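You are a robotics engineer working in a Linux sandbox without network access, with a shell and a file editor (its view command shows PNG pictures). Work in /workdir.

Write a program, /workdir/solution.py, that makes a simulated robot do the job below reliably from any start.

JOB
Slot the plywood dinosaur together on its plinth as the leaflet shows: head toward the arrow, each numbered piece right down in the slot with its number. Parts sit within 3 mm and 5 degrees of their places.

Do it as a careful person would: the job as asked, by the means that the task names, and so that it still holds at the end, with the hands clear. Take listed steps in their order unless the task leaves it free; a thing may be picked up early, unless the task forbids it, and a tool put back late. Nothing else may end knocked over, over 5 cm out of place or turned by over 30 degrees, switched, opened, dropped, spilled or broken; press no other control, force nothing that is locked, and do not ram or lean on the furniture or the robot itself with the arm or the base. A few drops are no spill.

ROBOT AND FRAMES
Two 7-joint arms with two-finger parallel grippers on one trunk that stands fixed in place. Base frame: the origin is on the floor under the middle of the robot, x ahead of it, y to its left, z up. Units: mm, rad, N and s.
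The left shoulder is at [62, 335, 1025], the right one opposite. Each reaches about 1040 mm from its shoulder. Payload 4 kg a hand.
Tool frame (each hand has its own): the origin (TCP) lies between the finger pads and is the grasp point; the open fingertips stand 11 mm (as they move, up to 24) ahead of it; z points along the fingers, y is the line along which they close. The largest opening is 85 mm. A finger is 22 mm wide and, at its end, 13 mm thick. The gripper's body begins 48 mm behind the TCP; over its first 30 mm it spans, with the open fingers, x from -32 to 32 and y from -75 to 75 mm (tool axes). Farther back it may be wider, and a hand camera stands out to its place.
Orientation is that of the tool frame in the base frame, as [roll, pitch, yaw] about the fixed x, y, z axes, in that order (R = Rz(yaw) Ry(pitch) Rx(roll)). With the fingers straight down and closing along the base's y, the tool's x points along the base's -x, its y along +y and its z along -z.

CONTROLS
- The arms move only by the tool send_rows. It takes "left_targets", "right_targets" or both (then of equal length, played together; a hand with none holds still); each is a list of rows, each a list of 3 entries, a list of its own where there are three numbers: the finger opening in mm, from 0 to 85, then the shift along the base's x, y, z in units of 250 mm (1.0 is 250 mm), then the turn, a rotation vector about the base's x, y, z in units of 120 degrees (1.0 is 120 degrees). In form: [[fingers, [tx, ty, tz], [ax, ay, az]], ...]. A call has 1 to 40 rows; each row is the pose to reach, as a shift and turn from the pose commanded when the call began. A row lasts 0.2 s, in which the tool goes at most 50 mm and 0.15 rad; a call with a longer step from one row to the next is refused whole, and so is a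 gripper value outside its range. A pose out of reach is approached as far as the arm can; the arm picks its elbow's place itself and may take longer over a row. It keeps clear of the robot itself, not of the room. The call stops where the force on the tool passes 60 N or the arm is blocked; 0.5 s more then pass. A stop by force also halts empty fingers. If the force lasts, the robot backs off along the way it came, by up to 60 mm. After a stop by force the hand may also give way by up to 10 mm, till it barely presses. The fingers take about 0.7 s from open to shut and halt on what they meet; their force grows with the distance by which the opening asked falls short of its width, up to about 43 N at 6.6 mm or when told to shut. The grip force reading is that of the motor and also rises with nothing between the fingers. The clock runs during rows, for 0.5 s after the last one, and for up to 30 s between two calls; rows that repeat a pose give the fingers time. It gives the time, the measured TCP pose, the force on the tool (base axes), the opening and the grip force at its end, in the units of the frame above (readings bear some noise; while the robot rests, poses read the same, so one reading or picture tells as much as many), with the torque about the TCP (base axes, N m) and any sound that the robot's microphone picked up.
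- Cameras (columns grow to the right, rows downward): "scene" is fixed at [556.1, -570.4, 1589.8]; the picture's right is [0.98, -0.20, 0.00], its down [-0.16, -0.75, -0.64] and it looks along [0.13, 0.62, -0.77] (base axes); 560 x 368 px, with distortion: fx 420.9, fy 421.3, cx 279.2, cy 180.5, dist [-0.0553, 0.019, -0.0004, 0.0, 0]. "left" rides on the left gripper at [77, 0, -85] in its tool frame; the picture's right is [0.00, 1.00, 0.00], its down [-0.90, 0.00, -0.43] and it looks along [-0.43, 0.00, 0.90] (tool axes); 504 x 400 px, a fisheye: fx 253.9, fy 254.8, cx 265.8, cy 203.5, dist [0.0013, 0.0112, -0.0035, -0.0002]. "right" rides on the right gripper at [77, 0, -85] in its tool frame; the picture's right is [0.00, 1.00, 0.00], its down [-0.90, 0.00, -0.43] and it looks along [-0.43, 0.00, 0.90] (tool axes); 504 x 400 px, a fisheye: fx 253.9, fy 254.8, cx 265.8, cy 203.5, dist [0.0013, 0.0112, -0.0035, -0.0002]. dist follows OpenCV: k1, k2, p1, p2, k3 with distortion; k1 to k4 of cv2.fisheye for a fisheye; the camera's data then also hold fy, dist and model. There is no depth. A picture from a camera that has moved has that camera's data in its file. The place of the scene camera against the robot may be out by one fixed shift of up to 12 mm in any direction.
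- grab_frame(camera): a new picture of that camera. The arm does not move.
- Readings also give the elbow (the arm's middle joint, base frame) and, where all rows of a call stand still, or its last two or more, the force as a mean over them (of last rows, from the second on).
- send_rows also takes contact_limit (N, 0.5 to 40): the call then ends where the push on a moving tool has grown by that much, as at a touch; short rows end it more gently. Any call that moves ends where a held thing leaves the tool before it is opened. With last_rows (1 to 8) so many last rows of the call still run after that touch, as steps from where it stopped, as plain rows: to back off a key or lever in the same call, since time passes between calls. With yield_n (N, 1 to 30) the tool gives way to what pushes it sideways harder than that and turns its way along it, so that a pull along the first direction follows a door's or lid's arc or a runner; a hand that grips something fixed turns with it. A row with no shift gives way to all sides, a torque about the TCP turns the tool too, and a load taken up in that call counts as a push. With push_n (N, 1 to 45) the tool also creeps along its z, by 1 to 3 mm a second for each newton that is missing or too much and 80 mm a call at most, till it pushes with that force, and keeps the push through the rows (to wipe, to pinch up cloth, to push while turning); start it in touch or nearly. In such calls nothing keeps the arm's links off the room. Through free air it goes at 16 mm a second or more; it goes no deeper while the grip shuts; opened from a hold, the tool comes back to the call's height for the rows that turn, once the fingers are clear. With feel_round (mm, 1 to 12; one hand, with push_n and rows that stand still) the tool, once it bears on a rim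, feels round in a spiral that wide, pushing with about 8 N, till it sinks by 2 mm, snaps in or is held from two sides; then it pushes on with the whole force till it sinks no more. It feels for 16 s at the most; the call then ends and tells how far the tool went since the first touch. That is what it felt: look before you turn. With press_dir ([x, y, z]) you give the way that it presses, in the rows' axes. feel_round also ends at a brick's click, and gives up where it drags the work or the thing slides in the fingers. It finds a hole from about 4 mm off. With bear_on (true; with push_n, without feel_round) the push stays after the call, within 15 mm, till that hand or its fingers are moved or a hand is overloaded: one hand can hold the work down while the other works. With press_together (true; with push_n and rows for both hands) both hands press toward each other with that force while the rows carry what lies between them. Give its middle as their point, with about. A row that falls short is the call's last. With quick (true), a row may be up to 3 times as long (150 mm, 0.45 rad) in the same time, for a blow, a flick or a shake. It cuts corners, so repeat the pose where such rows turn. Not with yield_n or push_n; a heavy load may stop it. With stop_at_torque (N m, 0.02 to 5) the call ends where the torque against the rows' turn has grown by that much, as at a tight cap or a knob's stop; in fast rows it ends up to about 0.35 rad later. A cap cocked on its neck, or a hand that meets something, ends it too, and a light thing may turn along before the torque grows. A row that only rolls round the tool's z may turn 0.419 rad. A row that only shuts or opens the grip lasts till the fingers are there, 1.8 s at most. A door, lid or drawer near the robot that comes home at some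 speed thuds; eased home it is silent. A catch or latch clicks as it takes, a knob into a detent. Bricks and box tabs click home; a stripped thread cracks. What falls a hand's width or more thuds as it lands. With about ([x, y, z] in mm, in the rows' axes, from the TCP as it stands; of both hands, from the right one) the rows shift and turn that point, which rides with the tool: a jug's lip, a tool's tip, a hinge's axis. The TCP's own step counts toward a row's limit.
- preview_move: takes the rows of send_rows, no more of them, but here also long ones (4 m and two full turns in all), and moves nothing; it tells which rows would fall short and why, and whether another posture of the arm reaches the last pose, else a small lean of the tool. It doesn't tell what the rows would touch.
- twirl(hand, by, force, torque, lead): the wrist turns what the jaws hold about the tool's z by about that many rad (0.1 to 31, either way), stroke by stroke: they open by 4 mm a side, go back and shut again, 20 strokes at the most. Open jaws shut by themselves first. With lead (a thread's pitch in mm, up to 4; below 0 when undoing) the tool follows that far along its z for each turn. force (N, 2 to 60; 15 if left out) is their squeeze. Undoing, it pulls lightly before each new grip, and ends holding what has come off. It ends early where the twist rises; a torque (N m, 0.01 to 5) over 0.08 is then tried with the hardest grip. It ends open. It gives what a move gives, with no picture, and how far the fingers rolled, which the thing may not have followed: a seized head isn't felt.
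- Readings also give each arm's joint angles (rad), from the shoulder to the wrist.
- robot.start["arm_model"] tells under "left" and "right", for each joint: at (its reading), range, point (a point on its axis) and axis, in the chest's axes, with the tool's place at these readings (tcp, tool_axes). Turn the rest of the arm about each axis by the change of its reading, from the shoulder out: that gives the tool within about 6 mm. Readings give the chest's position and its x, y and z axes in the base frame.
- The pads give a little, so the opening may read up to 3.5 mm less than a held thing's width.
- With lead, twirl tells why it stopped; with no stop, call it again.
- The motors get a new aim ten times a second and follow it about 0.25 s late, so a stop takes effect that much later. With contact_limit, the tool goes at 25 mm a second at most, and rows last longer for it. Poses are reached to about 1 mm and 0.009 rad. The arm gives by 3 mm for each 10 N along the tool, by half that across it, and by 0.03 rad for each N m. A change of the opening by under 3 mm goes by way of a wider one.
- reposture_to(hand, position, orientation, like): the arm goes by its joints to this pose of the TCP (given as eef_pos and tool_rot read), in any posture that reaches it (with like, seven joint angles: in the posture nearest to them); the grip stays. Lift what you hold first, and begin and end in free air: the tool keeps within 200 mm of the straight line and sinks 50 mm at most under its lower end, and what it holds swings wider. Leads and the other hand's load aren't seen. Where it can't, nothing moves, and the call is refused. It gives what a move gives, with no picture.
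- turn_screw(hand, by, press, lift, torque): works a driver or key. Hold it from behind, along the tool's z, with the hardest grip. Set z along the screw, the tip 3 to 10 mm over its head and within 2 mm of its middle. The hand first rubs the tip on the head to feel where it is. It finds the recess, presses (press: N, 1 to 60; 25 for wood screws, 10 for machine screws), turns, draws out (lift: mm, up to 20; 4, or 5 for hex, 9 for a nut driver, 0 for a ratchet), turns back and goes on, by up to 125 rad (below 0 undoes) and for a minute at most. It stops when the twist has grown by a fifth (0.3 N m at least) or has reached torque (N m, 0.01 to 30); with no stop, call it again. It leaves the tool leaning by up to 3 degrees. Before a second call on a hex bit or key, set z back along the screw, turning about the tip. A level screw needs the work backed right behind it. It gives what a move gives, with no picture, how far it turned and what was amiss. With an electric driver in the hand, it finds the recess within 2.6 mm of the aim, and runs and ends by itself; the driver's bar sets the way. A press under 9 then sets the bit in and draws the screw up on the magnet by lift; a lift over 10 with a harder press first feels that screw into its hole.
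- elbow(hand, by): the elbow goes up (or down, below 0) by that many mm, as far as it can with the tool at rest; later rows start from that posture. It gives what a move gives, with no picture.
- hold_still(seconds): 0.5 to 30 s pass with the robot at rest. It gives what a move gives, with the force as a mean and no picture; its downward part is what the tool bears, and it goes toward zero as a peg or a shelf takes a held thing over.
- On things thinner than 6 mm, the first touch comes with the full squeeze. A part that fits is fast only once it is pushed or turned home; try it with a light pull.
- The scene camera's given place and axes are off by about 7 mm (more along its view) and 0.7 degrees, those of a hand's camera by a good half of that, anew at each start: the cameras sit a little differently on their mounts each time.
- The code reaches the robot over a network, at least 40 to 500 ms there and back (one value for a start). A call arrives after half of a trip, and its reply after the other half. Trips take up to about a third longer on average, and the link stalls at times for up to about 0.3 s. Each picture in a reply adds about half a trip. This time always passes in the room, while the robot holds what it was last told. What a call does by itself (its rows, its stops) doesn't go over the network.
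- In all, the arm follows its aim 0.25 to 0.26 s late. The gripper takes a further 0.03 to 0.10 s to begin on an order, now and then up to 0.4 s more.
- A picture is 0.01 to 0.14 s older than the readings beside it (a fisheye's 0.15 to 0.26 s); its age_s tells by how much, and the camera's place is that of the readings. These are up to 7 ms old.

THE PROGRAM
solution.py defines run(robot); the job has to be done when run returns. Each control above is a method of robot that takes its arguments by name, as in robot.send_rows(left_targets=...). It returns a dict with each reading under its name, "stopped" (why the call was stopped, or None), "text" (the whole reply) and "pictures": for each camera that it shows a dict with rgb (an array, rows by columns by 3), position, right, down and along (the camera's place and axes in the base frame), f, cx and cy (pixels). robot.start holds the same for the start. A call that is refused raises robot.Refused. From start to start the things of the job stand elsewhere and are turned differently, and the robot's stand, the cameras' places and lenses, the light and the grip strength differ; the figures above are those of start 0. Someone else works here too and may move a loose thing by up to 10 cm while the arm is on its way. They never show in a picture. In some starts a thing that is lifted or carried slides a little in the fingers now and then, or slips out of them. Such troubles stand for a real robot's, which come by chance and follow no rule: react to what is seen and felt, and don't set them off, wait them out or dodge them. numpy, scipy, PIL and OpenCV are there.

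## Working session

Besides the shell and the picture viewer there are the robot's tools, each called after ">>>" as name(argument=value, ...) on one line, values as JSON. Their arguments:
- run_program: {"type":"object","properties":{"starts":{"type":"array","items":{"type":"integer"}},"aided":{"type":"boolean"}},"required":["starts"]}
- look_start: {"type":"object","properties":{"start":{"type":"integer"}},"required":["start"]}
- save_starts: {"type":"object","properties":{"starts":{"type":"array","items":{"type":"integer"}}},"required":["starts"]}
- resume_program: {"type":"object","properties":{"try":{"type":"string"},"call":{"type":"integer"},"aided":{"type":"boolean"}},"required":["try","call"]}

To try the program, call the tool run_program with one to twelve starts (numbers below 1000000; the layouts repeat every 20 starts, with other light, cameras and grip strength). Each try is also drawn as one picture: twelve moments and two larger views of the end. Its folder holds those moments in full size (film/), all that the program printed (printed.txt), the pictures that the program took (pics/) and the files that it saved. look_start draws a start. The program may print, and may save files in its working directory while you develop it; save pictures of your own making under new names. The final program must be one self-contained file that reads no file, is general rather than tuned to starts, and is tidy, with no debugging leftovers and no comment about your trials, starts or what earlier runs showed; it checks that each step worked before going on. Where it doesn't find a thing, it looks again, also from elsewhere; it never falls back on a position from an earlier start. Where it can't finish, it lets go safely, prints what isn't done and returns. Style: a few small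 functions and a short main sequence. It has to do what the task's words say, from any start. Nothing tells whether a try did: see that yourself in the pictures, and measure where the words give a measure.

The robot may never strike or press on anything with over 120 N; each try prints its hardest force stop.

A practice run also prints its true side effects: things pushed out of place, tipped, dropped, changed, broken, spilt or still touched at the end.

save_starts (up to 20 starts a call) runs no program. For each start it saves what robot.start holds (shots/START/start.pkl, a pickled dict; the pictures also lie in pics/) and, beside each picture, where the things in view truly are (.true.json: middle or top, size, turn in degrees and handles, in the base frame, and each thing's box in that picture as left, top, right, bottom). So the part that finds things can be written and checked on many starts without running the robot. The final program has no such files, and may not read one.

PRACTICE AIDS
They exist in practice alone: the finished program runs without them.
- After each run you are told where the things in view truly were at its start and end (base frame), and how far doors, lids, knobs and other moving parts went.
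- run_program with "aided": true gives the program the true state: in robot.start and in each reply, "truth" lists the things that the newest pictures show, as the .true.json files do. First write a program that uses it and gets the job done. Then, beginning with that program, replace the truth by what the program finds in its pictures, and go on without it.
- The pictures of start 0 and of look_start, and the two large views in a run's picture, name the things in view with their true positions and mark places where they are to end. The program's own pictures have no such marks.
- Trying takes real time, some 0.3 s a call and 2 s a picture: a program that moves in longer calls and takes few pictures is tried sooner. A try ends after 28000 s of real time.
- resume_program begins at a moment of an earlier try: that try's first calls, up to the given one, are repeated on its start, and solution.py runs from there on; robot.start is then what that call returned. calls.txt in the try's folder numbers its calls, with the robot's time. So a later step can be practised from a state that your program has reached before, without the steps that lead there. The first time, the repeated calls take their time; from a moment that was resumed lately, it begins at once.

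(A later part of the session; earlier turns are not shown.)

>>> run_program(starts=[3,5,8,9,12,15,16,18,19,25,20,45], aided=true)

```text
start 3: the program ran to its end; ended at 870 s after 510 calls; force stops 0; side effects: none; picture: runs/014_start3/film.png
truly, at the start (base frame, mm): model plinth middle [653.0, -310.0, 749.0], turned -23.0 degrees; fore leg piece middle [755.0, 129.0, 790.0], turned -90.0 degrees; hind leg piece middle [755.0, 17.0, 790.0], turned -90.0 degrees; dinosaur spine middle [643.0, 125.0, 772.0], turned -90.0 degrees; horn piece middle [699.0, 96.0, 779.0], turned -90.0 degrees; neck frill middle [755.0, 243.0, 780.0], turned -90.0 degrees; shoulder rib middle [587.0, 9.0, 776.0], turned -90.0 degrees; chest rib middle [699.0, 247.0, 781.0], turned -90.0 degrees; belly rib middle [699.0, 11.0, 785.0], turned -90.0 degrees; flank rib middle [587.0, 247.0, 778.0], turned -90.0 degrees; loin rib middle [587.0, 155.0, 773.0], turned -90.0 degrees; large tail bone middle [699.0, 157.0, 769.0], turned -90.0 degrees; small tail bone middle [587.0, 83.0, 767.0], turned -90.0 degrees; green plug middle [562.0, 416.0, 746.0], turned 180.0 degrees; blue plug middle [605.0, 438.0, 746.0], turned 180.0 degrees; planet gear middle [596.0, -480.0, 747.0], turned -90.0 degrees
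truly, at the end (base frame, mm): model plinth middle [625.0, -164.0, 749.0], turned -131.0 degrees; fore leg piece middle [667.0, -117.0, 789.0], turned -41.0 degrees; hind leg piece middle [584.0, -211.0, 789.0], turned -41.0 degrees; dinosaur spine middle [625.0, -165.0, 824.0], turned -132.0 degrees; horn piece middle [698.0, -83.0, 846.0], turned -42.0 degrees; neck frill middle [683.0, -99.0, 842.0], turned -41.0 degrees; shoulder rib middle [653.0, -133.0, 830.0], turned -42.0 degrees; chest rib middle [639.0, -148.0, 828.0], turned -42.0 degrees; belly rib middle [625.0, -164.0, 826.0], turned -42.0 degrees; flank rib middle [611.0, -180.0, 831.0], turned -42.0 degrees; loin rib middle [597.0, -196.0, 833.0], turned -41.0 degrees; large tail bone middle [568.0, -229.0, 826.0], turned -42.0 degrees; small tail bone middle [553.0, -246.0, 821.0], turned -41.0 degrees; green plug middle [562.0, 416.0, 746.0], turned 180.0 degrees; planet gear middle [596.0, -480.0, 747.0], turned -90.0 degrees; planet gear middle [681.0, -485.0, 747.0], turned -83.0 degrees

start 5: the program ran to its end; ended at 972 s after 524 calls; force stops 0; side effects: none; picture: runs/014_start5/film.png
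truly, at the start (base frame, mm): model plinth middle [750.0, -267.0, 749.0], turned 44.0 degrees; fore leg piece middle [755.0, 129.0, 790.0], turned -90.0 degrees; hind leg piece middle [755.0, 17.0, 790.0], turned -90.0 degrees; dinosaur spine middle [643.0, 125.0, 772.0], turned -90.0 degrees; horn piece middle [699.0, 96.0, 779.0], turned -90.0 degrees; neck frill middle [755.0, 243.0, 780.0], turned -90.0 degrees; shoulder rib middle [587.0, 9.0, 776.0], turned -90.0 degrees; chest rib middle [699.0, 247.0, 781.0], turned -90.0 degrees; belly rib middle [699.0, 11.0, 785.0], turned -90.0 degrees; flank rib middle [587.0, 247.0, 778.0], turned -90.0 degrees; loin rib middle [587.0, 155.0, 773.0], turned -90.0 degrees; large tail bone middle [699.0, 157.0, 769.0], turned -90.0 degrees; small tail bone middle [587.0, 83.0, 767.0], turned -90.0 degrees; planet gear middle [596.0, -480.0, 747.0], turned -90.0 degrees; planet gear middle [681.0, -485.0, 747.0], turned -83.0 degrees; green plug middle [562.0, 416.0, 746.0], turned 180.0 degrees
truly, at the end (base frame, mm): model plinth middle [616.0, -155.0, 749.0], turned -128.0 degrees; fore leg piece middle [656.0, -106.0, 789.0], turned -39.0 degrees; hind leg piece middle [577.0, -204.0, 789.0], turned -39.0 degrees; dinosaur spine middle [616.0, -156.0, 824.0], turned -129.0 degrees; horn piece middle [684.0, -70.0, 846.0], turned -39.0 degrees; neck frill middle [671.0, -87.0, 842.0], turned -38.0 degrees; shoulder rib middle [642.0, -122.0, 830.0], turned -39.0 degrees; chest rib middle [629.0, -139.0, 828.0], turned -39.0 degrees; belly rib middle [616.0, -155.0, 826.0], turned -39.0 degrees; flank rib middle [603.0, -172.0, 831.0], turned -39.0 degrees; loin rib middle [590.0, -188.0, 833.0], turned -39.0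 degrees; large tail bone middle [562.0, -223.0, 826.0], turned -39.0 degrees; small tail bone middle [548.0, -240.0, 821.0], turned -39.0 degrees; green plug middle [562.0, 416.0, 746.0], turned 180.0 degrees; blue plug middle [605.0, 438.0, 746.0], turned 180.0 degrees; planet gear middle [596.0, -480.0, 747.0], turned -90.0 degrees

start 8: the program ran to its end; ended at 927 s after 557 calls; force stops 0; side effects: none; picture: runs/014_start8/film.png
truly, at the start (base frame, mm): model plinth middle [689.0, -60.0, 749.0], turned 65.0 degrees; fore leg piece middle [755.0, 229.0, 790.0], turned -90.0 degrees; hind leg piece middle [755.0, 117.0, 790.0], turned -90.0 degrees; dinosaur spine middle [643.0, 225.0, 772.0], turned -90.0 degrees; horn piece middle [699.0, 196.0, 779.0], turned -90.0 degrees; neck frill middle [755.0, 343.0, 780.0], turned -90.0 degrees; shoulder rib middle [587.0, 109.0, 776.0], turned -90.0 degrees; chest rib middle [699.0, 347.0, 781.0], turned -90.0 degrees; belly rib middle [699.0, 111.0, 785.0], turned -90.0 degrees; flank rib middle [587.0, 347.0, 778.0], turned -90.0 degrees; loin rib middle [587.0, 255.0, 773.0], turned -90.0 degrees; large tail bone middle [699.0, 257.0, 769.0], turned -90.0 degrees; small tail bone middle [587.0, 183.0, 767.0], turned -90.0 degrees; green plug middle [562.0, 516.0, 746.0], turned 180.0 degrees; blue plug middle [605.0, 538.0, 746.0], turned 180.0 degrees; yellow plug middle [691.0, 506.0, 746.0], turned 180.0 degrees
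truly, at the end (base frame, mm): model plinth middle [628.0, -73.0, 749.0], turned -135.0 degrees; fore leg piece middle [673.0, -28.0, 789.0], turned -45.0 degrees; hind leg piece middle [584.0, -117.0, 789.0], turned -45.0 degrees; dinosaur spine middle [628.0, -73.0, 824.0], turned -135.0 degrees; horn piece middle [705.0, 5.0, 846.0], turned -46.0 degrees; neck frill middle [690.0, -11.0, 842.0], turned -44.0 degrees; shoulder rib middle [658.0, -43.0, 830.0], turned -45.0 degrees; chest rib middle [643.0, -58.0, 828.0], turned -45.0 degrees; belly rib middle [628.0, -73.0, 826.0], turned -45.0 degrees; flank rib middle [614.0, -87.0, 831.0], turned -45.0 degrees; loin rib middle [599.0, -102.0, 833.0], turned -45.0 degrees; large tail bone middle [567.0, -134.0, 826.0], turned -45.0 degrees; small tail bone middle [551.0, -150.0, 821.0], turned -46.0 degrees; planet gear middle [596.0, -380.0, 747.0], turned -90.0 degrees; green plug middle [562.0, 516.0, 746.0], turned 180.0 degrees; ring gear middle [611.0, -500.0, 747.0], turned -90.0 degrees

start 9: the program ran to its end; ended at 902 s after 529 calls; force stops 0; side effects: none; picture: runs/014_start9/film.png
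truly, at the start (base frame, mm): model plinth middle [618.0, -131.0, 749.0], turned 105.0 degrees; fore leg piece middle [755.0, 229.0, 790.0], turned -90.0 degrees; hind leg piece middle [755.0, 117.0, 790.0], turned -90.0 degrees; dinosaur spine middle [643.0, 225.0, 772.0], turned -90.0 degrees; horn piece middle [699.0, 196.0, 779.0], turned -90.0 degrees; neck frill middle [755.0, 343.0, 780.0], turned -90.0 degrees; shoulder rib middle [587.0, 109.0, 776.0], turned -90.0 degrees; chest rib middle [699.0, 347.0, 781.0], turned -90.0 degrees; belly rib middle [699.0, 111.0, 785.0], turned -90.0 degrees; flank rib middle [587.0, 347.0, 778.0], turned -90.0 degrees; loin rib middle [587.0, 255.0, 773.0], turned -90.0 degrees; large tail bone middle [699.0, 257.0, 769.0], turned -90.0 degrees; small tail bone middle [587.0, 183.0, 767.0], turned -90.0 degrees; green plug middle [562.0, 516.0, 746.0], turned 180.0 degrees; blue plug middle [605.0, 538.0, 746.0], turned 180.0 degrees; red plug middle [648.0, 552.0, 746.0], turned 180.0 degrees
truly, at the end (base frame, mm): model plinth middle [627.0, -66.0, 749.0], turned -136.0 degrees; fore leg piece middle [673.0, -23.0, 789.0], turned -46.0 degrees; hind leg piece middle [582.0, -110.0, 789.0], turned -46.0 degrees; dinosaur spine middle [627.0, -67.0, 824.0], turned -136.0 degrees; horn piece middle [706.0, 8.0, 846.0], turned -46.0 degrees; neck frill middle [690.0, -6.0, 842.0], turned -46.0 degrees; shoulder rib middle [658.0, -38.0, 830.0], turned -46.0 degrees; chest rib middle [642.0, -52.0, 828.0], turned -46.0 degrees; belly rib middle [627.0, -67.0, 826.0], turned -47.0 degrees; flank rib middle [612.0, -81.0, 831.0], turned -47.0 degrees; loin rib middle [597.0, -95.0, 833.0], turned -46.0 degrees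; large tail bone middle [564.0, -126.0, 826.0], turned -47.0 degrees; small tail bone middle [548.0, -142.0, 821.0], turned -47.0 degrees; planet gear middle [596.0, -380.0, 747.0], turned -90.0 degrees; ring gear middle [611.0, -500.0, 747.0], turned -90.0 degrees; blue plug middle [605.0, 538.0, 746.0], turned 180.0 degrees

start 12: the program crashed; ended at 41 s after 18 calls; force stops 0; side effects: none; picture: runs/014_start12/film.png
truly, at the start (base frame, mm): model plinth middle [656.0, -92.0, 749.0], turned 50.0 degrees; fore leg piece middle [755.0, 229.0, 790.0], turned -90.0 degrees; hind leg piece middle [755.0, 117.0, 790.0], turned -90.0 degrees; dinosaur spine middle [643.0, 225.0, 772.0], turned -90.0 degrees; horn piece middle [699.0, 196.0, 779.0], turned -90.0 degrees; neck frill middle [755.0, 343.0, 780.0], turned -90.0 degrees; shoulder rib middle [587.0, 109.0, 776.0], turned -90.0 degrees; chest rib middle [699.0, 347.0, 781.0], turned -90.0 degrees; belly rib middle [699.0, 111.0, 785.0], turned -90.0 degrees; flank rib middle [587.0, 347.0, 778.0], turned -90.0 degrees; loin rib middle [587.0, 255.0, 773.0], turned -90.0 degrees; large tail bone middle [699.0, 257.0, 769.0], turned -90.0 degrees; small tail bone middle [587.0, 183.0, 767.0], turned -90.0 degrees; green plug middle [562.0, 516.0, 746.0], turned 180.0 degrees; blue plug middle [605.0, 538.0, 746.0], turned 180.0 degrees; yellow plug middle [691.0, 506.0, 746.0], turned 180.0 degrees
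truly, at the end (base frame, mm): model plinth middle [656.0, -92.0, 749.0], turned 50.0 degrees; fore leg piece middle [755.0, 229.0, 790.0], turned -90.0 degrees; hind leg piece middle [755.0, 117.0, 790.0], turned -90.0 degrees; dinosaur spine middle [643.0, 225.0, 772.0], turned -90.0 degrees; horn piece middle [699.0, 196.0, 779.0], turned -90.0 degrees; neck frill middle [755.0, 343.0, 780.0], turned -90.0 degrees; shoulder rib middle [587.0, 109.0, 776.0], turned -90.0 degrees; chest rib middle [699.0, 347.0, 781.0], turned -90.0 degrees; belly rib middle [699.0, 111.0, 785.0], turned -90.0 degrees; flank rib middle [587.0, 347.0, 778.0], turned -90.0 degrees; loin rib middle [587.0, 255.0, 773.0], turned -90.0 degrees; large tail bone middle [699.0, 257.0, 769.0], turned -90.0 degrees; small tail bone middle [587.0, 183.0, 767.0], turned -90.0 degrees; plywood dinosaur leaflet middle [885.0, 82.0, 873.0], turned -92.0 degrees; green plug middle [562.0, 516.0, 746.0], turned 180.0 degrees; blue plug middle [605.0, 538.0, 746.0], turned 180.0 degrees
Traceback (most recent call last):
  File "solution.py", line 839, in run
    _run(robot)
    ~~~~^^^^^^^
  File "solution.py", line 804, in run
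    bring_plinth(right, model, rack)
    ~~~~~~~~~~~~^^^^^^^^^^^^^^^^^^^^
  File "solution.py", line 563, in bring_plinth
    turn_plinth(hand, model.at, np.clip(angle, -1.1, 1.1))
    ~~~~~~~~~~~^^^^^^^^^^^^^^^^^^^^^^^^^^^^^^^^^^^^^^^^^^^
  File "solution.py", line 540, in turn_plinth
    hand.go(shift(z=130) @ clear)
    ~~~~~~~^^^^^^^^^^^^^^^^^^^^^^
  File "solution.py", line 416, in go
    raise Trouble(f"the {self.name} hand didn't get to its place")
<run_path>.Trouble: the right hand didn't get to its place

start 15: the program ran to its end; ended at 853 s after 500 calls; force stops 0; side effects: none; picture: runs/014_start15/film.png
truly, at the start (base frame, mm): model plinth middle [716.0, -261.0, 749.0], turned 158.0 degrees; fore leg piece middle [755.0, 129.0, 790.0], turned -90.0 degrees; hind leg piece middle [755.0, 17.0, 790.0], turned -90.0 degrees; dinosaur spine middle [643.0, 125.0, 772.0], turned -90.0 degrees; horn piece middle [699.0, 96.0, 779.0], turned -90.0 degrees; neck frill middle [755.0, 243.0, 780.0], turned -90.0 degrees; shoulder rib middle [587.0, 9.0, 776.0], turned -90.0 degrees; chest rib middle [699.0, 247.0, 781.0], turned -90.0 degrees; belly rib middle [699.0, 11.0, 785.0], turned -90.0 degrees; flank rib middle [587.0, 247.0, 778.0], turned -90.0 degrees; loin rib middle [587.0, 155.0, 773.0], turned -90.0 degrees; large tail bone middle [699.0, 157.0, 769.0], turned -90.0 degrees; small tail bone middle [587.0, 83.0, 767.0], turned -90.0 degrees; green plug middle [562.0, 416.0, 746.0], turned 180.0 degrees; blue plug middle [605.0, 438.0, 746.0], turned 180.0 degrees; yellow plug middle [691.0, 406.0, 746.0], turned 180.0 degrees
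truly, at the end (base frame, mm): model plinth middle [623.0, -164.0, 749.0], turned -136.0 degrees; fore leg piece middle [669.0, -121.0, 789.0], turned -46.0 degrees; hind leg piece middle [578.0, -208.0, 789.0], turned -46.0 degrees; dinosaur spine middle [623.0, -165.0, 824.0], turned -136.0 degrees; horn piece middle [702.0, -89.0, 846.0], turned -46.0 degrees; neck frill middle [686.0, -104.0, 842.0], turned -46.0 degrees; shoulder rib middle [654.0, -135.0, 830.0], turned -46.0 degrees; chest rib middle [639.0, -150.0, 828.0], turned -46.0 degrees; belly rib middle [624.0, -164.0, 826.0], turned -46.0 degrees; flank rib middle [608.0, -179.0, 831.0], turned -47.0 degrees; loin rib middle [593.0, -193.0, 833.0], turned -46.0 degrees; large tail bone middle [561.0, -225.0, 826.0], turned -47.0 degrees; small tail bone middle [545.0, -240.0, 821.0], turned -47.0 degrees; green plug middle [562.0, 416.0, 746.0], turned 180.0 degrees; blue plug middle [605.0, 438.0, 746.0], turned 180.0 degrees; planet gear middle [596.0, -480.0, 747.0], turned -90.0 degrees

start 16: the program ran to its end; ended at 1028 s after 498 calls; force stops 0; side effects: none; picture: runs/014_start16/film.png
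truly, at the start (base frame, mm): model plinth middle [666.0, -222.0, 749.0], turned -171.0 degrees; fore leg piece middle [755.0, 129.0, 790.0], turned -90.0 degrees; hind leg piece middle [755.0, 17.0, 790.0], turned -90.0 degrees; dinosaur spine middle [643.0, 125.0, 772.0], turned -90.0 degrees; horn piece middle [699.0, 96.0, 779.0], turned -90.0 degrees; neck frill middle [755.0, 243.0, 780.0], turned -90.0 degrees; shoulder rib middle [587.0, 9.0, 776.0], turned -90.0 degrees; chest rib middle [699.0, 247.0, 781.0], turned -90.0 degrees; belly rib middle [699.0, 11.0, 785.0], turned -90.0 degrees; flank rib middle [587.0, 247.0, 778.0], turned -90.0 degrees; loin rib middle [587.0, 155.0, 773.0], turned -90.0 degrees; large tail bone middle [699.0, 157.0, 769.0], turned -90.0 degrees; small tail bone middle [587.0, 83.0, 767.0], turned -90.0 degrees; green plug middle [562.0, 416.0, 746.0], turned 180.0 degrees; planet gear middle [596.0, -480.0, 747.0], turned -90.0 degrees; blue plug middle [605.0, 438.0, 746.0], turned 180.0 degrees
truly, at the end (base frame, mm): model plinth middle [627.0, -163.0, 749.0], turned -134.0 degrees; fore leg piece middle [671.0, -118.0, 789.0], turned -44.0 degrees; hind leg piece middle [583.0, -208.0, 789.0], turned -44.0 degrees; dinosaur spine middle [627.0, -164.0, 824.0], turned -134.0 degrees; horn piece middle [704.0, -85.0, 846.0], turned -44.0 degrees; neck frill middle [688.0, -101.0, 842.0], turned -44.0 degrees; shoulder rib middle [657.0, -133.0, 830.0], turned -44.0 degrees; chest rib middle [642.0, -148.0, 828.0], turned -44.0 degrees; belly rib middle [628.0, -163.0, 826.0], turned -44.0 degrees; flank rib middle [613.0, -178.0, 831.0], turned -44.0 degrees; loin rib middle [598.0, -193.0, 833.0], turned -44.0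 degrees; large tail bone middle [567.0, -225.0, 826.0], turned -44.0 degrees; small tail bone middle [552.0, -241.0, 821.0], turned -43.0 degrees; blue plug middle [605.0, 438.0, 746.0], turned 180.0 degrees; planet gear middle [596.0, -480.0, 747.0], turned -90.0 degrees; red plug middle [648.0, 452.0, 746.0], turned 180.0 degrees

start 18: the program ran to its end; ended at 986 s after 529 calls; force stops 0; side effects: none; picture: runs/014_start18/film.png
truly, at the start (base frame, mm): model plinth middle [712.0, -217.0, 749.0], turned -4.0 degrees; fore leg piece middle [755.0, 129.0, 790.0], turned -90.0 degrees; hind leg piece middle [755.0, 17.0, 790.0], turned -90.0 degrees; dinosaur spine middle [643.0, 125.0, 772.0], turned -90.0 degrees; horn piece middle [699.0, 96.0, 779.0], turned -90.0 degrees; neck frill middle [755.0, 243.0, 780.0], turned -90.0 degrees; shoulder rib middle [587.0, 9.0, 776.0], turned -90.0 degrees; chest rib middle [699.0, 247.0, 781.0], turned -90.0 degrees; belly rib middle [699.0, 11.0, 785.0], turned -90.0 degrees; flank rib middle [587.0, 247.0, 778.0], turned -90.0 degrees; loin rib middle [587.0, 155.0, 773.0], turned -90.0 degrees; large tail bone middle [699.0, 157.0, 769.0], turned -90.0 degrees; small tail bone middle [587.0, 83.0, 767.0], turned -90.0 degrees; planet gear middle [596.0, -480.0, 747.0], turned -90.0 degrees; green plug middle [562.0, 416.0, 746.0], turned 180.0 degrees
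truly, at the end (base frame, mm): model plinth middle [622.0, -164.0, 749.0], turned -130.0 degrees; fore leg piece middle [663.0, -116.0, 789.0], turned -40.0 degrees; hind leg piece middle [582.0, -213.0, 789.0], turned -40.0 degrees; dinosaur spine middle [622.0, -165.0, 824.0], turned -129.0 degrees; horn piece middle [692.0, -80.0, 846.0], turned -39.0 degrees; neck frill middle [678.0, -97.0, 842.0], turned -38.0 degrees; shoulder rib middle [649.0, -132.0, 830.0], turned -40.0 degrees; chest rib middle [636.0, -148.0, 828.0], turned -40.0 degrees; belly rib middle [622.0, -164.0, 826.0], turned -39.0 degrees; flank rib middle [609.0, -181.0, 831.0], turned -40.0 degrees; loin rib middle [596.0, -197.0, 833.0], turned -39.0 degrees; large tail bone middle [567.0, -232.0, 826.0], turned -40.0 degrees; small tail bone middle [553.0, -249.0, 821.0], turned -39.0 degrees; green plug middle [562.0, 416.0, 746.0], turned 180.0 degrees; planet gear middle [596.0, -480.0, 747.0], turned -90.0 degrees; yellow plug middle [691.0, 406.0, 746.0], turned 180.0 degrees

start 19: the program ran to its end; ended at 854 s after 507 calls; force stops 0; side effects: none; picture: runs/014_start19/film.png
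truly, at the start (base frame, mm): model plinth middle [702.0, -245.0, 749.0], turned -101.0 degrees; fore leg piece middle [755.0, 79.0, 790.0], turned -90.0 degrees; hind leg piece middle [755.0, -33.0, 790.0], turned -90.0 degrees; dinosaur spine middle [643.0, 75.0, 772.0], turned -90.0 degrees; horn piece middle [699.0, 46.0, 779.0], turned -90.0 degrees; neck frill middle [755.0, 193.0, 780.0], turned -90.0 degrees; shoulder rib middle [587.0, -41.0, 776.0], turned -90.0 degrees; chest rib middle [699.0, 197.0, 781.0], turned -90.0 degrees; belly rib middle [699.0, -39.0, 785.0], turned -90.0 degrees; flank rib middle [587.0, 197.0, 778.0], turned -90.0 degrees; loin rib middle [587.0, 105.0, 773.0], turned -90.0 degrees; large tail bone middle [699.0, 107.0, 769.0], turned -90.0 degrees; small tail bone middle [587.0, 33.0, 767.0], turned -90.0 degrees; planet gear middle [596.0, -530.0, 747.0], turned -90.0 degrees; planet gear middle [681.0, -535.0, 747.0], turned -83.0 degrees; green plug middle [562.0, 366.0, 746.0], turned 180.0 degrees
truly, at the end (base frame, mm): model plinth middle [622.0, -213.0, 749.0], turned -127.0 degrees; fore leg piece middle [660.0, -163.0, 789.0], turned -37.0 degrees; hind leg piece middle [584.0, -263.0, 789.0], turned -37.0 degrees; dinosaur spine middle [621.0, -214.0, 824.0], turned -127.0 degrees; horn piece middle [688.0, -126.0, 846.0], turned -37.0 degrees; neck frill middle [675.0, -144.0, 842.0], turned -37.0 degrees; shoulder rib middle [647.0, -180.0, 830.0], turned -38.0 degrees; chest rib middle [635.0, -196.0, 828.0], turned -38.0 degrees; belly rib middle [622.0, -213.0, 826.0], turned -38.0 degrees; flank rib middle [609.0, -230.0, 831.0], turned -37.0 degrees; loin rib middle [596.0, -246.0, 833.0], turned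 -37.0 degrees; large tail bone middle [569.0, -282.0, 826.0], turned -37.0 degrees; small tail bone middle [556.0, -300.0, 821.0], turned -37.0 degrees; green plug middle [562.0, 366.0, 746.0], turned 180.0 degrees; planet gear middle [596.0, -530.0, 747.0], turned -90.0 degrees; planet gear middle [681.0, -535.0, 747.0], turned -83.0 degrees

start 25: the program crashed; ended at 277 s after 112 calls; force stops 0; side effects: none; picture: runs/014_start25/film.png
truly, at the start (base frame, mm): model plinth middle [750.0, -268.0, 749.0], turned 44.0 degrees; fore leg piece middle [755.0, 129.0, 790.0], turned -90.0 degrees; hind leg piece middle [755.0, 17.0, 790.0], turned -90.0 degrees; dinosaur spine middle [643.0, 125.0, 772.0], turned -90.0 degrees; horn piece middle [699.0, 96.0, 779.0], turned -90.0 degrees; neck frill middle [755.0, 243.0, 780.0], turned -90.0 degrees; shoulder rib middle [587.0, 9.0, 776.0], turned -90.0 degrees; chest rib middle [699.0, 247.0, 781.0], turned -90.0 degrees; belly rib middle [699.0, 11.0, 785.0], turned -90.0 degrees; flank rib middle [587.0, 247.0, 778.0], turned -90.0 degrees; loin rib middle [587.0, 155.0, 773.0], turned -90.0 degrees; large tail bone middle [699.0, 157.0, 769.0], turned -90.0 degrees; small tail bone middle [587.0, 83.0, 767.0], turned -90.0 degrees; green plug middle [562.0, 416.0, 746.0], turned 180.0 degrees; blue plug middle [605.0, 438.0, 746.0], turned 180.0 degrees; yellow plug middle [691.0, 406.0, 746.0], turned 180.0 degrees
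truly, at the end (base frame, mm): model plinth middle [647.0, -273.0, 749.0], turned -4.0 degrees; fore leg piece middle [755.0, 129.0, 790.0], turned -90.0 degrees; hind leg piece middle [755.0, 17.0, 790.0], turned -90.0 degrees; dinosaur spine middle [643.0, 125.0, 772.0], turned -90.0 degrees; horn piece middle [699.0, 96.0, 779.0], turned -90.0 degrees; neck frill middle [755.0, 243.0, 780.0], turned -90.0 degrees; shoulder rib middle [587.0, 9.0, 776.0], turned -90.0 degrees; chest rib middle [699.0, 247.0, 781.0], turned -90.0 degrees; belly rib middle [699.0, 11.0, 785.0], turned -90.0 degrees; flank rib middle [587.0, 247.0, 778.0], turned -90.0 degrees; loin rib middle [587.0, 155.0, 773.0], turned -90.0 degrees; large tail bone middle [699.0, 157.0, 769.0], turned -90.0 degrees; small tail bone middle [587.0, 83.0, 767.0], turned -90.0 degrees; planet gear middle [681.0, -485.0, 747.0], turned -83.0 degrees; planet gear middle [596.0, -480.0, 747.0], turned -90.0 degrees; green plug middle [562.0, 416.0, 746.0], turned 180.0 degrees
Traceback (most recent call last):
  File "solution.py", line 839, in run
    _run(robot)
    ~~~~^^^^^^^
  File "solution.py", line 804, in run
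    bring_plinth(right, model, rack)
    ~~~~~~~~~~~~^^^^^^^^^^^^^^^^^^^^
  File "solution.py", line 564, in bring_plinth
    raise Trouble("the plinth wouldn't come to the working place")
<run_path>.Trouble: the plinth wouldn't come to the working place

start 20: the program ran to its end; ended at 887 s after 524 calls; force stops 0; side effects: none; picture: runs/014_start20/film.png
truly, at the start (base frame, mm): model plinth middle [697.0, -93.0, 749.0], turned 154.0 degrees; fore leg piece middle [755.0, 179.0, 790.0], turned -90.0 degrees; hind leg piece middle [755.0, 67.0, 790.0], turned -90.0 degrees; dinosaur spine middle [643.0, 175.0, 772.0], turned -90.0 degrees; horn piece middle [699.0, 146.0, 779.0], turned -90.0 degrees; neck frill middle [755.0, 293.0, 780.0], turned -90.0 degrees; shoulder rib middle [587.0, 59.0, 776.0], turned -90.0 degrees; chest rib middle [699.0, 297.0, 781.0], turned -90.0 degrees; belly rib middle [699.0, 61.0, 785.0], turned -90.0 degrees; flank rib middle [587.0, 297.0, 778.0], turned -90.0 degrees; loin rib middle [587.0, 205.0, 773.0], turned -90.0 degrees; large tail bone middle [699.0, 207.0, 769.0], turned -90.0 degrees; small tail bone middle [587.0, 133.0, 767.0], turned -90.0 degrees; green plug middle [562.0, 466.0, 746.0], turned 180.0 degrees; planet gear middle [596.0, -430.0, 747.0], turned -90.0 degrees; blue plug middle [605.0, 488.0, 746.0], turned 180.0 degrees
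truly, at the end (base frame, mm): model plinth middle [623.0, -109.0, 749.0], turned -137.0 degrees; fore leg piece middle [669.0, -66.0, 789.0], turned -47.0 degrees; hind leg piece middle [576.0, -152.0, 789.0], turned -47.0 degrees; dinosaur spine middle [622.0, -110.0, 824.0], turned -137.0 degrees; horn piece middle [702.0, -35.0, 846.0], turned -48.0 degrees; neck frill middle [686.0, -50.0, 842.0], turned -47.0 degrees; shoulder rib middle [653.0, -81.0, 830.0], turned -47.0 degrees; chest rib middle [638.0, -95.0, 828.0], turned -47.0 degrees; belly rib middle [622.0, -109.0, 826.0], turned -47.0 degrees; flank rib middle [607.0, -124.0, 831.0], turned -47.0 degrees; loin rib middle [592.0, -138.0, 833.0], turned -47.0 degrees; large tail bone middle [559.0, -169.0, 826.0], turned -47.0 degrees; small tail bone middle [543.0, -183.0, 821.0], turned -47.0 degrees; green plug middle [562.0, 466.0, 746.0], turned 180.0 degrees; planet gear middle [596.0, -430.0, 747.0], turned -90.0 degrees; blue plug middle [605.0, 488.0, 746.0], turned 180.0 degrees

start 45: the program ran to its end; ended at 963 s after 562 calls; force stops 0; side effects: none; picture: runs/014_start45/film.png
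truly, at the start (base frame, mm): model plinth middle [750.0, -267.0, 749.0], turned 44.0 degrees; fore leg piece middle [755.0, 129.0, 790.0], turned -90.0 degrees; hind leg piece middle [755.0, 17.0, 790.0], turned -90.0 degrees; dinosaur spine middle [643.0, 125.0, 772.0], turned -90.0 degrees; horn piece middle [699.0, 96.0, 779.0], turned -90.0 degrees; neck frill middle [755.0, 243.0, 780.0], turned -90.0 degrees; shoulder rib middle [587.0, 9.0, 776.0], turned -90.0 degrees; chest rib middle [699.0, 247.0, 781.0], turned -90.0 degrees; belly rib middle [699.0, 11.0, 785.0], turned -90.0 degrees; flank rib middle [587.0, 247.0, 778.0], turned -90.0 degrees; loin rib middle [587.0, 155.0, 773.0], turned -90.0 degrees; large tail bone middle [699.0, 157.0, 769.0], turned -90.0 degrees; small tail bone middle [587.0, 83.0, 767.0], turned -90.0 degrees; green plug middle [562.0, 416.0, 746.0], turned 180.0 degrees; blue plug middle [605.0, 438.0, 746.0], turned 180.0 degrees; yellow plug middle [691.0, 406.0, 746.0], turned 180.0 degrees
truly, at the end (base frame, mm): model plinth middle [630.0, -157.0, 749.0], turned -129.0 degrees; fore leg piece middle [670.0, -109.0, 789.0], turned -39.0 degrees; hind leg piece middle [590.0, -206.0, 789.0], turned -39.0 degrees; dinosaur spine middle [629.0, -158.0, 824.0], turned -129.0 degrees; horn piece middle [699.0, -73.0, 846.0], turned -39.0 degrees; neck frill middle [685.0, -90.0, 842.0], turned -39.0 degrees; shoulder rib middle [657.0, -125.0, 830.0], turned -39.0 degrees; chest rib middle [643.0, -141.0, 828.0], turned -39.0 degrees; belly rib middle [630.0, -157.0, 826.0], turned -40.0 degrees; flank rib middle [617.0, -173.0, 831.0], turned -39.0 degrees; loin rib middle [604.0, -190.0, 833.0], turned -39.0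 degrees; large tail bone middle [575.0, -225.0, 826.0], turned -39.0 degrees; small tail bone middle [561.0, -242.0, 821.0], turned -39.0 degrees; green plug middle [562.0, 416.0, 746.0], turned 180.0 degrees; blue plug middle [605.0, 438.0, 746.0], turned 180.0 degrees; planet gear middle [596.0, -480.0, 747.0], turned -90.0 degrees
```

```bash
cd /workdir && wc -l src/*.py dev_log.py && cat src/a_head.py src/b_vision.py src/c_kit.py
```

```text
   81 src/a_head.py
  180 src/b_vision.py
   95 src/c_kit.py
  115 src/d_hands.py
  169 src/e_setup.py
  172 src/f_job.py
   50 dev_log.py
  862 total
"""Slots the plywood dinosaur together on its plinth.

Lengths are in mm and poses are 4 x 4 matrices. A piece's own frame has its origin in the middle of its
lower edge, x across and y up; the model's lies on the plinth's top, with x toward the tail and z up.
"""
from functools import reduce
from itertools import product

import cv2
import numpy as np
from numpy import pi, radians
from numpy.linalg import inv, norm
from scipy.spatial.transform import Rotation


# ---------------------------------------------------------------- poses

def pose(xyz=(0, 0, 0), turn=(0, 0, 0)):
    m = np.eye(4)
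    m[:3, :3], m[:3, 3] = cv2.Rodrigues(np.array(turn, float))[0], xyz
    return m


def shift(x=0, y=0, z=0):
    return pose((x, y, z))


def spin(x=0, y=0, z=0):
    return pose(turn=(x, y, z))


def apply(m, points):
    return np.asarray(points) @ m[:3, :3].T + m[:3, 3]


def place_of(m):
    return m[:3, 3]


def turn_of(m):
    return Rotation.from_matrix(m[:3, :3]).as_rotvec()


def heading_of(m):
    return np.arctan2(m[1, 0], m[0, 0])


def distance(a, b):
    return norm(place_of(a) - place_of(b))


def raised(at, height):
    return shift(z=height - place_of(at)[2]) @ at


def turned(at, turn):
    return shift(*place_of(at)) @ spin(*turn) @ shift(*-place_of(at)) @ at


def between(a, b, part):
    return shift(*part * (place_of(b) - place_of(a))) @ turned(a, part * turn_of(b @ inv(a)))


def unit(v):
    return v / (norm(v, axis=-1, keepdims=True) + 1e-9)


class Play:
    """An unknown shift and turn, of about so many mm along and rad about each axis; fit() finds it."""

    def __init__(self, mm, rad):
        self.spread = np.r_[np.broadcast_to(mm, 3), np.broadcast_to(rad, 3)]
        self.x = np.zeros(6)


def resolve(chain):
    """The pose at the end of a chain of poses and Plays."""
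    links = [pose(*np.split(link.x * link.spread, 2)) if isinstance(link, Play) else link for link in chain]
    return reduce(np.matmul, links, np.eye(4))


# ---------------------------------------------------------------- seeing

class Slab:
    """An outline in the x-y plane (anticlockwise), drawn out along z; marks are dark patches on its top."""

    def __init__(self, outline, thick=6.0, marks=()):
        self.outline, self.thick = np.array(outline, float), thick
        self.rim = self.samples([self.outline], 2.0)
        self.marks = self.samples([np.array(mark, float)[::-1] for mark in marks], 1.0)
        self.low = np.append(self.outline.min(0), -thick / 2)
        self.high = np.append(self.outline.max(0), thick / 2)
        solid = np.zeros((2 * (self.high - self.low)[1::-1] + 2).astype(int), np.uint8)
        cv2.fillPoly(solid, [np.int32(16 * (self.outline - self.low[:2]))], 1, shift=3)
        self.solid = cv2.erode(solid, np.ones((3, 3)), borderValue=0) > 0

    @staticmethod
    def samples(loops, step):
        """Points along the loops, and the outward normal at each."""
        rows = []
        for loop in loops:
            for a, b in zip(loop, np.roll(loop, -1, 0)):
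                n = int(norm(b - a) / step + 0.3)
                dx, dy = unit(b - a)
                rows += [[*(a + (b - a) * (k + 1) / (n + 1)), 0, dy, -dx, 0] for k in range(n)]
        return np.hsplit(np.reshape(rows, (-1, 6)), 2)

    def hides(self, eye, points):
        """Which points lie behind this slab as seen from the eye (all in its own frame)."""
        ray = points - eye + 1e-9
        a, b = (self.low - eye) / ray, (self.high - eye) / ray
        enter = np.maximum(np.minimum(a, b).max(1), 0)
        leave = np.minimum(np.maximum(a, b).min(1), 1 - 1 / norm(ray, axis=1))
        hidden = enter < leave
        along = np.linspace(enter[hidden], leave[hidden], 10)[..., None]
        cells = (2 * (eye + along * ray[hidden] - self.low) + 0.5).astype(int)
        hidden[hidden] = self.solid[cells[..., 1], cells[..., 0]].any(0)
        return hidden

    def edges(self, eye, thinnest):
        """The edges that face the eye: points, ways across them toward the darker side, and channels.

        The cut walls are burnt dark (channel 0); a face with no wall in sight ends where the wood's colour does (1).
        """
        near = np.array([0, 0, np.sign(eye[2])])
        points, normals = self.rim
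        far = norm(eye - points, axis=1)
        wall = self.thick * ((eye - points) * normals).sum(1) > thinnest * far ** 2
        face = ~wall & (abs(eye[2]) > self.thick / 2 + 0.15 * far)
        sets = [(points[wall], normals[wall], side, -side, 0) for side in (near, -near)]
        sets += [(points[face], normals[face], near, normals[face], 1), (*self.marks, near, self.marks[1], 0)]
        rows = np.vstack([np.c_[p + side * self.thick / 2, np.cross([0, 0, 1], n), way + 0 * p, np.full(len(p), channel)]
                          for p, n, side, way, channel in sets])
        points, tangents, ways, channels = np.hsplit(rows, [3, 6, 9])
        across = unit(np.cross(tangents, points - eye))
        return points, across * np.sign((across * ways).sum(1))[:, None], channels[:, 0].astype(int)


class Picture:
    """One picture of a hand camera; eye is the chain to the camera's pose, hands the slabs that stand in the way."""

    def __init__(self, data, lens, hands):
        self.data, self.hands = data, hands
        given = Rotation.from_matrix(np.c_[data["right"], data["down"], data["along"]])
        self.eye = [pose(data["position"], given.as_rotvec()), lens]
        r, g, b = np.moveaxis(np.float32(data["rgb"]), 2, 0)
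        level = cv2.GaussianBlur((r + g + b) / 3, (0, 0), 12) + 15
        self.channels = np.dstack([(g + b) / 2, r - b]) / level[..., None]
        lit = cv2.dilate(np.uint8(r + g + b > 12), np.ones((3, 3)))
        self.inside = np.float32(cv2.erode(lit, np.ones((13, 13)), borderValue=0))

    def project(self, points):
        x, y, z = np.moveaxis(apply(inv(resolve(self.eye)), points), -1, 0)
        r = np.hypot(x, y) + 1e-9
        angle, data = np.arctan2(r, z), self.data
        scale = angle * np.polyval([*data["dist"][::-1], 1], angle ** 2) / r
        return np.stack([data["f"] * x * scale + data["cx"], data["fy"] * y * scale + data["cy"]], -1)

    def read(self, image, points):
        """The image's values where a grid of points shows."""
        return cv2.remap(image, np.float32(self.project(points)), None, cv2.INTER_LINEAR)

    def shows(self, points, slabs=()):
        """Which points lie in the picture, and not behind a hand or one of these (slab, pose)."""
        eye = place_of(resolve(self.eye))
        seen = self.read(self.inside, points[None])[0] > 0.5
        for slab, at in [*slabs, *self.hands]:
            seen &= ~slab.hides(apply(inv(at), eye), apply(inv(at), points))
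        return seen

    def match(self, slab, at, others, reach):
        """Looks for the slab's edges within reach (pixels) of where they should be.

        Gives their points, how they move in the picture (pixels per mm), by how much they miss, and weights.
        """
        points, across, channels = slab.edges(apply(inv(at), place_of(resolve(self.eye))), 1.5 / self.data["f"])
        points, across = apply(at, points), across @ at[:3, :3].T
        seen = self.shows(points, [(slab, at)])
        seen &= self.shows(points + 0.8 * across, others) & self.shows(points - 0.8 * across, others)
        points, across, channels, rows = points[seen], across[seen], channels[seen], np.arange(seen.sum())
        if not seen.any():
            return points, across, np.zeros(0), np.zeros(0)
        scale = norm(self.project(points + across) - self.project(points), axis=1)[:, None]
        steps = np.arange(-reach - 1.5, reach + 1.6, 0.5)
        profile = self.read(self.channels, points[:, None] + steps[:, None] * (across / scale)[:, None])[rows, :, channels]
        fall, steps = profile[:, :-4] - profile[:, 4:], steps[3:-3]
        peak = (fall[:, 1:-1] >= fall[:, :-2]) & (fall[:, 1:-1] > fall[:, 2:])
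        best = np.argmax(peak * np.minimum(fall[:, 1:-1], 0.3) / (1 + (steps / reach) ** 2), 1)
        a, b, c = (fall[rows, best + k] for k in range(3))
        miss = steps[best] + np.clip(0.25 * (a - c) / np.minimum(a - 2 * b + c, -1e-6), -0.25, 0.25)
        return points, across * scale, miss, peak[rows, best] * np.clip((b - 0.05) / 0.12, 0, 1)


def leverage(chain, plays, points, pulls):
    """How many pixels the edge points move for each number of each Play."""
    slopes = np.zeros((len(points), len(plays), 6))
    for k, link in enumerate(chain):
        if isinstance(link, Play):
            at = resolve(chain[:k + 1])
            turning = np.cross(points - place_of(at), pulls)
            slopes[:, plays.index(link)] = np.c_[pulls @ at[:3, :3], turning @ at[:3, :3]] * link.spread
    return slopes.reshape(len(points), 6 * len(plays))


def fit(pictures, things, reaches=(5, 3, 2, 1.5), others=()):
    """Sets the Plays in the chains of the things (slab, chain) and cameras so that the edges fit the pictures.

    Gives for each thing the share of its edges that were found in place.
    """
    chains = [chain for _, chain in things] + [picture.eye for picture in pictures]
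    plays = list({id(link): link for chain in chains for link in chain if isinstance(link, Play)}.values())
    for reach in reaches:
        slabs, rows = [(slab, resolve(chain)) for slab, chain in things], []
        for picture in pictures:
            for k, (_, chain) in enumerate(things):
                points, pulls, miss, weight = picture.match(*slabs[k], [*slabs[:k], *slabs[k + 1:], *others], reach)
                slopes = leverage(chain, plays, points, pulls) - leverage(picture.eye, plays, points, pulls)
                rows.append((slopes, miss, weight, np.full(len(miss), k)))
        slopes, miss, weight, owner = map(np.concatenate, zip(*rows))
        x, step = np.concatenate([play.x for play in plays]), np.zeros(6 * len(plays))
        for width in (reach, 0.5 * reach, 0.3 * reach, 0.3 * reach):
            trusted = slopes.T * weight / (1 + ((miss - slopes @ step) / width) ** 2)
            step = np.linalg.solve(trusted @ slopes + np.eye(len(x)), trusted @ miss - x)
        for play, value in zip(plays, (x + step).reshape(-1, 6)):
            play.x = value
    found = weight * (abs(miss - slopes @ step) < 0.8)
    return np.bincount(owner, found, len(things)) / (np.bincount(owner, minlength=len(things)) + 10)


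def grid(plane, span, cell):
    x, y = np.meshgrid(*(np.arange(-n, n + 1) * cell for n in np.int32(np.ceil(np.divide(span, cell)))))
    return apply(plane, np.dstack([x, y, 0 * x]))


def search(picture, slab, plane, span, turns=(0,), cell=1.0):
    """Where in the plane, within span of its origin, the slab's face fits the picture: (score, pose) for each turn."""
    radius = int(norm(slab.outline, axis=1).max() / cell + 2)
    points = grid(plane @ shift(z=slab.thick / 2), np.add(span, radius * cell), cell)
    red = cv2.GaussianBlur(picture.read(picture.channels @ np.float32([1, 0.7]), points), (0, 0), 1)
    slopes = np.dstack(np.gradient(red)[::-1]) * picture.read(picture.inside, points)[..., None]
    slopes /= norm(slopes, axis=2, keepdims=True) + 0.02
    middle, found = (np.array(red.shape[::-1]) - 1) / 2 - radius, []
    for turn in turns:
        edge, normals = (apply(spin(z=turn), np.vstack(both))[:, :2] for both in zip(slab.rim, slab.marks))
        template = np.zeros((2 * radius + 1, 2 * radius + 1, 2), np.float32)
        np.add.at(template, tuple(np.int32(np.rint(edge / cell) + radius).T[::-1]), -normals / len(edge))
        _, score, _, where = cv2.minMaxLoc(cv2.matchTemplate(slopes, template, cv2.TM_CCORR))
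        found.append((score, plane @ shift(*(where - middle) * cell) @ spin(z=turn)))
    return found


def best(scored, count):
    return sorted(scored, key=lambda entry: -entry[0])[:count]


def refine(picture, slab, guesses, play, others=()):
    """Fits the slab from each guessed pose with this play (mm, rad); gives the best share and its pose."""
    chains = [[at, Play(*play)] for at in guesses]
    return best([(fit([picture], [(slab, chain)], others=others)[0], resolve(chain)) for chain in chains], 1)[0]


# ---------------------------------------------------------------- the kit, as cut

def notch(x, floor, left, right):
    """A slot's outline, walked from its left lip to its right one; the lips stand at these heights."""
    lean = 4 * np.sign(floor - left)
    return [(x - 4.7, left), (x - 3.2, left + lean), (x - 3.2, floor),
            (x + 3.2, floor), (x + 3.2, right + lean), (x + 4.7, right)]


def mirrored(half):
    return [*half, *[(-x, y) for x, y in half[::-1] if x]]


def oval(wide, high, end):
    """A slightly squared ellipse, from (wide, 0) up to where x is end."""
    angles = np.linspace(0, np.arccos((end / wide) ** 1.1), 9)
    return list(zip(wide * np.cos(angles) ** (1 / 1.1), high * np.sin(angles) ** (1 / 1.1)))


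def rib(wide, floor):
    arch = oval(wide - 11, floor - 15, 4.7)[::-1] if floor > 20 else [(4.7, 0)]
    return mirrored(notch(0, floor, 0, arch[0][1])[3:5] + arch + oval(wide, floor + 14.4, 8) + [(8, floor + 28)])


def legs(foot, wide):
    toe = [(-12, 44), (-6, 26), (-10, 15.5), (-10, 12), (-6, 12), (-6, 1.5), (-4.5, 0),
           (4.5, 0), (6, 1.5), (6, 12), (11, 12), (11, 16), (7, 24)]
    hip = [(wide, 48), (wide, 66), (wide - 8, 73), (wide - 8, 87)]
    return mirrored([(0, 48)] + [(foot + x, y) for x, y in toe] + hip + notch(0, 70, 87, 87)[:2:-1])


def frill():
    return mirrored(notch(0, 16, 0, 0)[3:] + [(20, 0), (37.7, 16.1), (43, 22.9), (38.9, 30.4), (41.3, 38.4), (34.8, 43.8),
                                              (34, 52.3), (26, 55), (22.4, 62.6), (13.8, 62.3), (8, 67.7), (0, 65)])


def horns():
    return mirrored(notch(0, 14, 0, 0)[3:] + [(15, 0), (15, 30), (21, 44), (23, 66), (14, 48), (6, 34), (0, 34)])


def spine():
    def slots(*numbers):
        return [point for number in numbers for point in notch(*SLOTS[number])[::-1]]

    head = [(-131, 35), (-140.3, 50.3), (-143.3, 30.9), (-153.3, 20.8), (-155.5, 9.3), (-146.3, 14.7), (-129.5, 13.2),
            (-146.9, 7), (-129, 3), (-103, 3), (-91, 7), (-79, 0)]
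    under = notch(-63, 18, 0, 0) + notch(63, 18, 0, 0) + [(78, 0), (89, 3), (155, 3), (157, 7)]
    return head + under + slots(9, 8) + [(63, 43)] + slots(7, 6, 5, 4, 3) + [(-63, 42)] + slots(2, 1)


def plinth():
    corners = [(73, 30), (-73, 30), (-73, -30), (73, -30)]
    outline = [(x + 22 * np.cos(a), y + 22 * np.sin(a))
               for k, (x, y) in enumerate(corners) for a in radians(90 * k + np.arange(0, 91, 30))]
    mortises = [np.add([(-4.3, -7.3), (4.3, -7.3), (4.3, 7.3), (-4.3, 7.3)], middle)
                for middle in [(-63, -22), (-63, 22), (63, -30), (63, 30)]]
    return Slab(outline, 18, mortises + [[(-90, 0), (-61, -8), (-70, 0), (-61, 8)]])


class Piece:
    """A piece with its seat in the model and the fingertips' place on it.

    On its way down it can first touch its support at the height meets over the seat; from enters on the slots guide it.
    """

    def __init__(self, name, outline, seat, tips, meets, enters):
        self.name, self.slab, self.seat, self.tips, self.meets, self.enters = name, Slab(outline), seat, tips, meets, enters


def crosswise(x, z):
    return shift(x, 0, z) @ spin(z=pi / 2) @ spin(x=pi / 2)


def numbered(number, name, outline, floor, tips):
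    x, spine_floor, *lips = SLOTS[number]
    depths = max(lips) - spine_floor, floor if floor < 20 else 15.5
    return Piece(f"{name} ({number})", outline, crosswise(x, 40 + spine_floor - floor), tips, sum(depths), max(depths))


SLOTS = {1: (-109, 29, 40.5, 41.4), 2: (-87, 26, 39.5, 39.5), 3: (-42, 34, 45.8, 47.5), 4: (-21, 37, 49.3, 49.8),
         5: (0, 39, 51.5, 51.8), 6: (21, 38, 50.6, 50.3), 7: (42, 35, 48.5, 46.9), 8: (87, 23, 37.4, 34.6),
         9: (109, 16, 30.5, 27)}
RIBS = [(3, "shoulder rib", 30, 32.3, 42), (4, "chest rib", 38, 42.3, 52), (5, "belly rib", 45, 49, 58),
        (6, "flank rib", 34, 37.2, 46), (7, "loin rib", 26, 27.3, 37), (8, "large tail bone", 20, 18.15, 28),
        (9, "small tail bone", 15, 14, 28)]
PLINTH = plinth()
RACK = Slab([(-100, -175), (100, -175), (100, 175), (-100, 175)], 15)
LEGS = [Piece("fore legs", legs(22, 31), crosswise(-63, -12), (0, 60), 12, 12),
        Piece("hind legs", legs(30, 40), crosswise(63, -12), (0, 60), 12, 12)]
SPINE = Piece("spine", spine(), shift(z=40) @ spin(x=pi / 2), (0, 25), 35, 18)
KIT = [*LEGS, SPINE,
       *[numbered(number, name, rib(wide, floor), floor, (0, tips)) for number, name, wide, floor, tips in RIBS],
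       numbered(2, "frill", frill(), 16, (0, 35)), numbered(1, "horns", horns(), 14, (-5, 30))]
```

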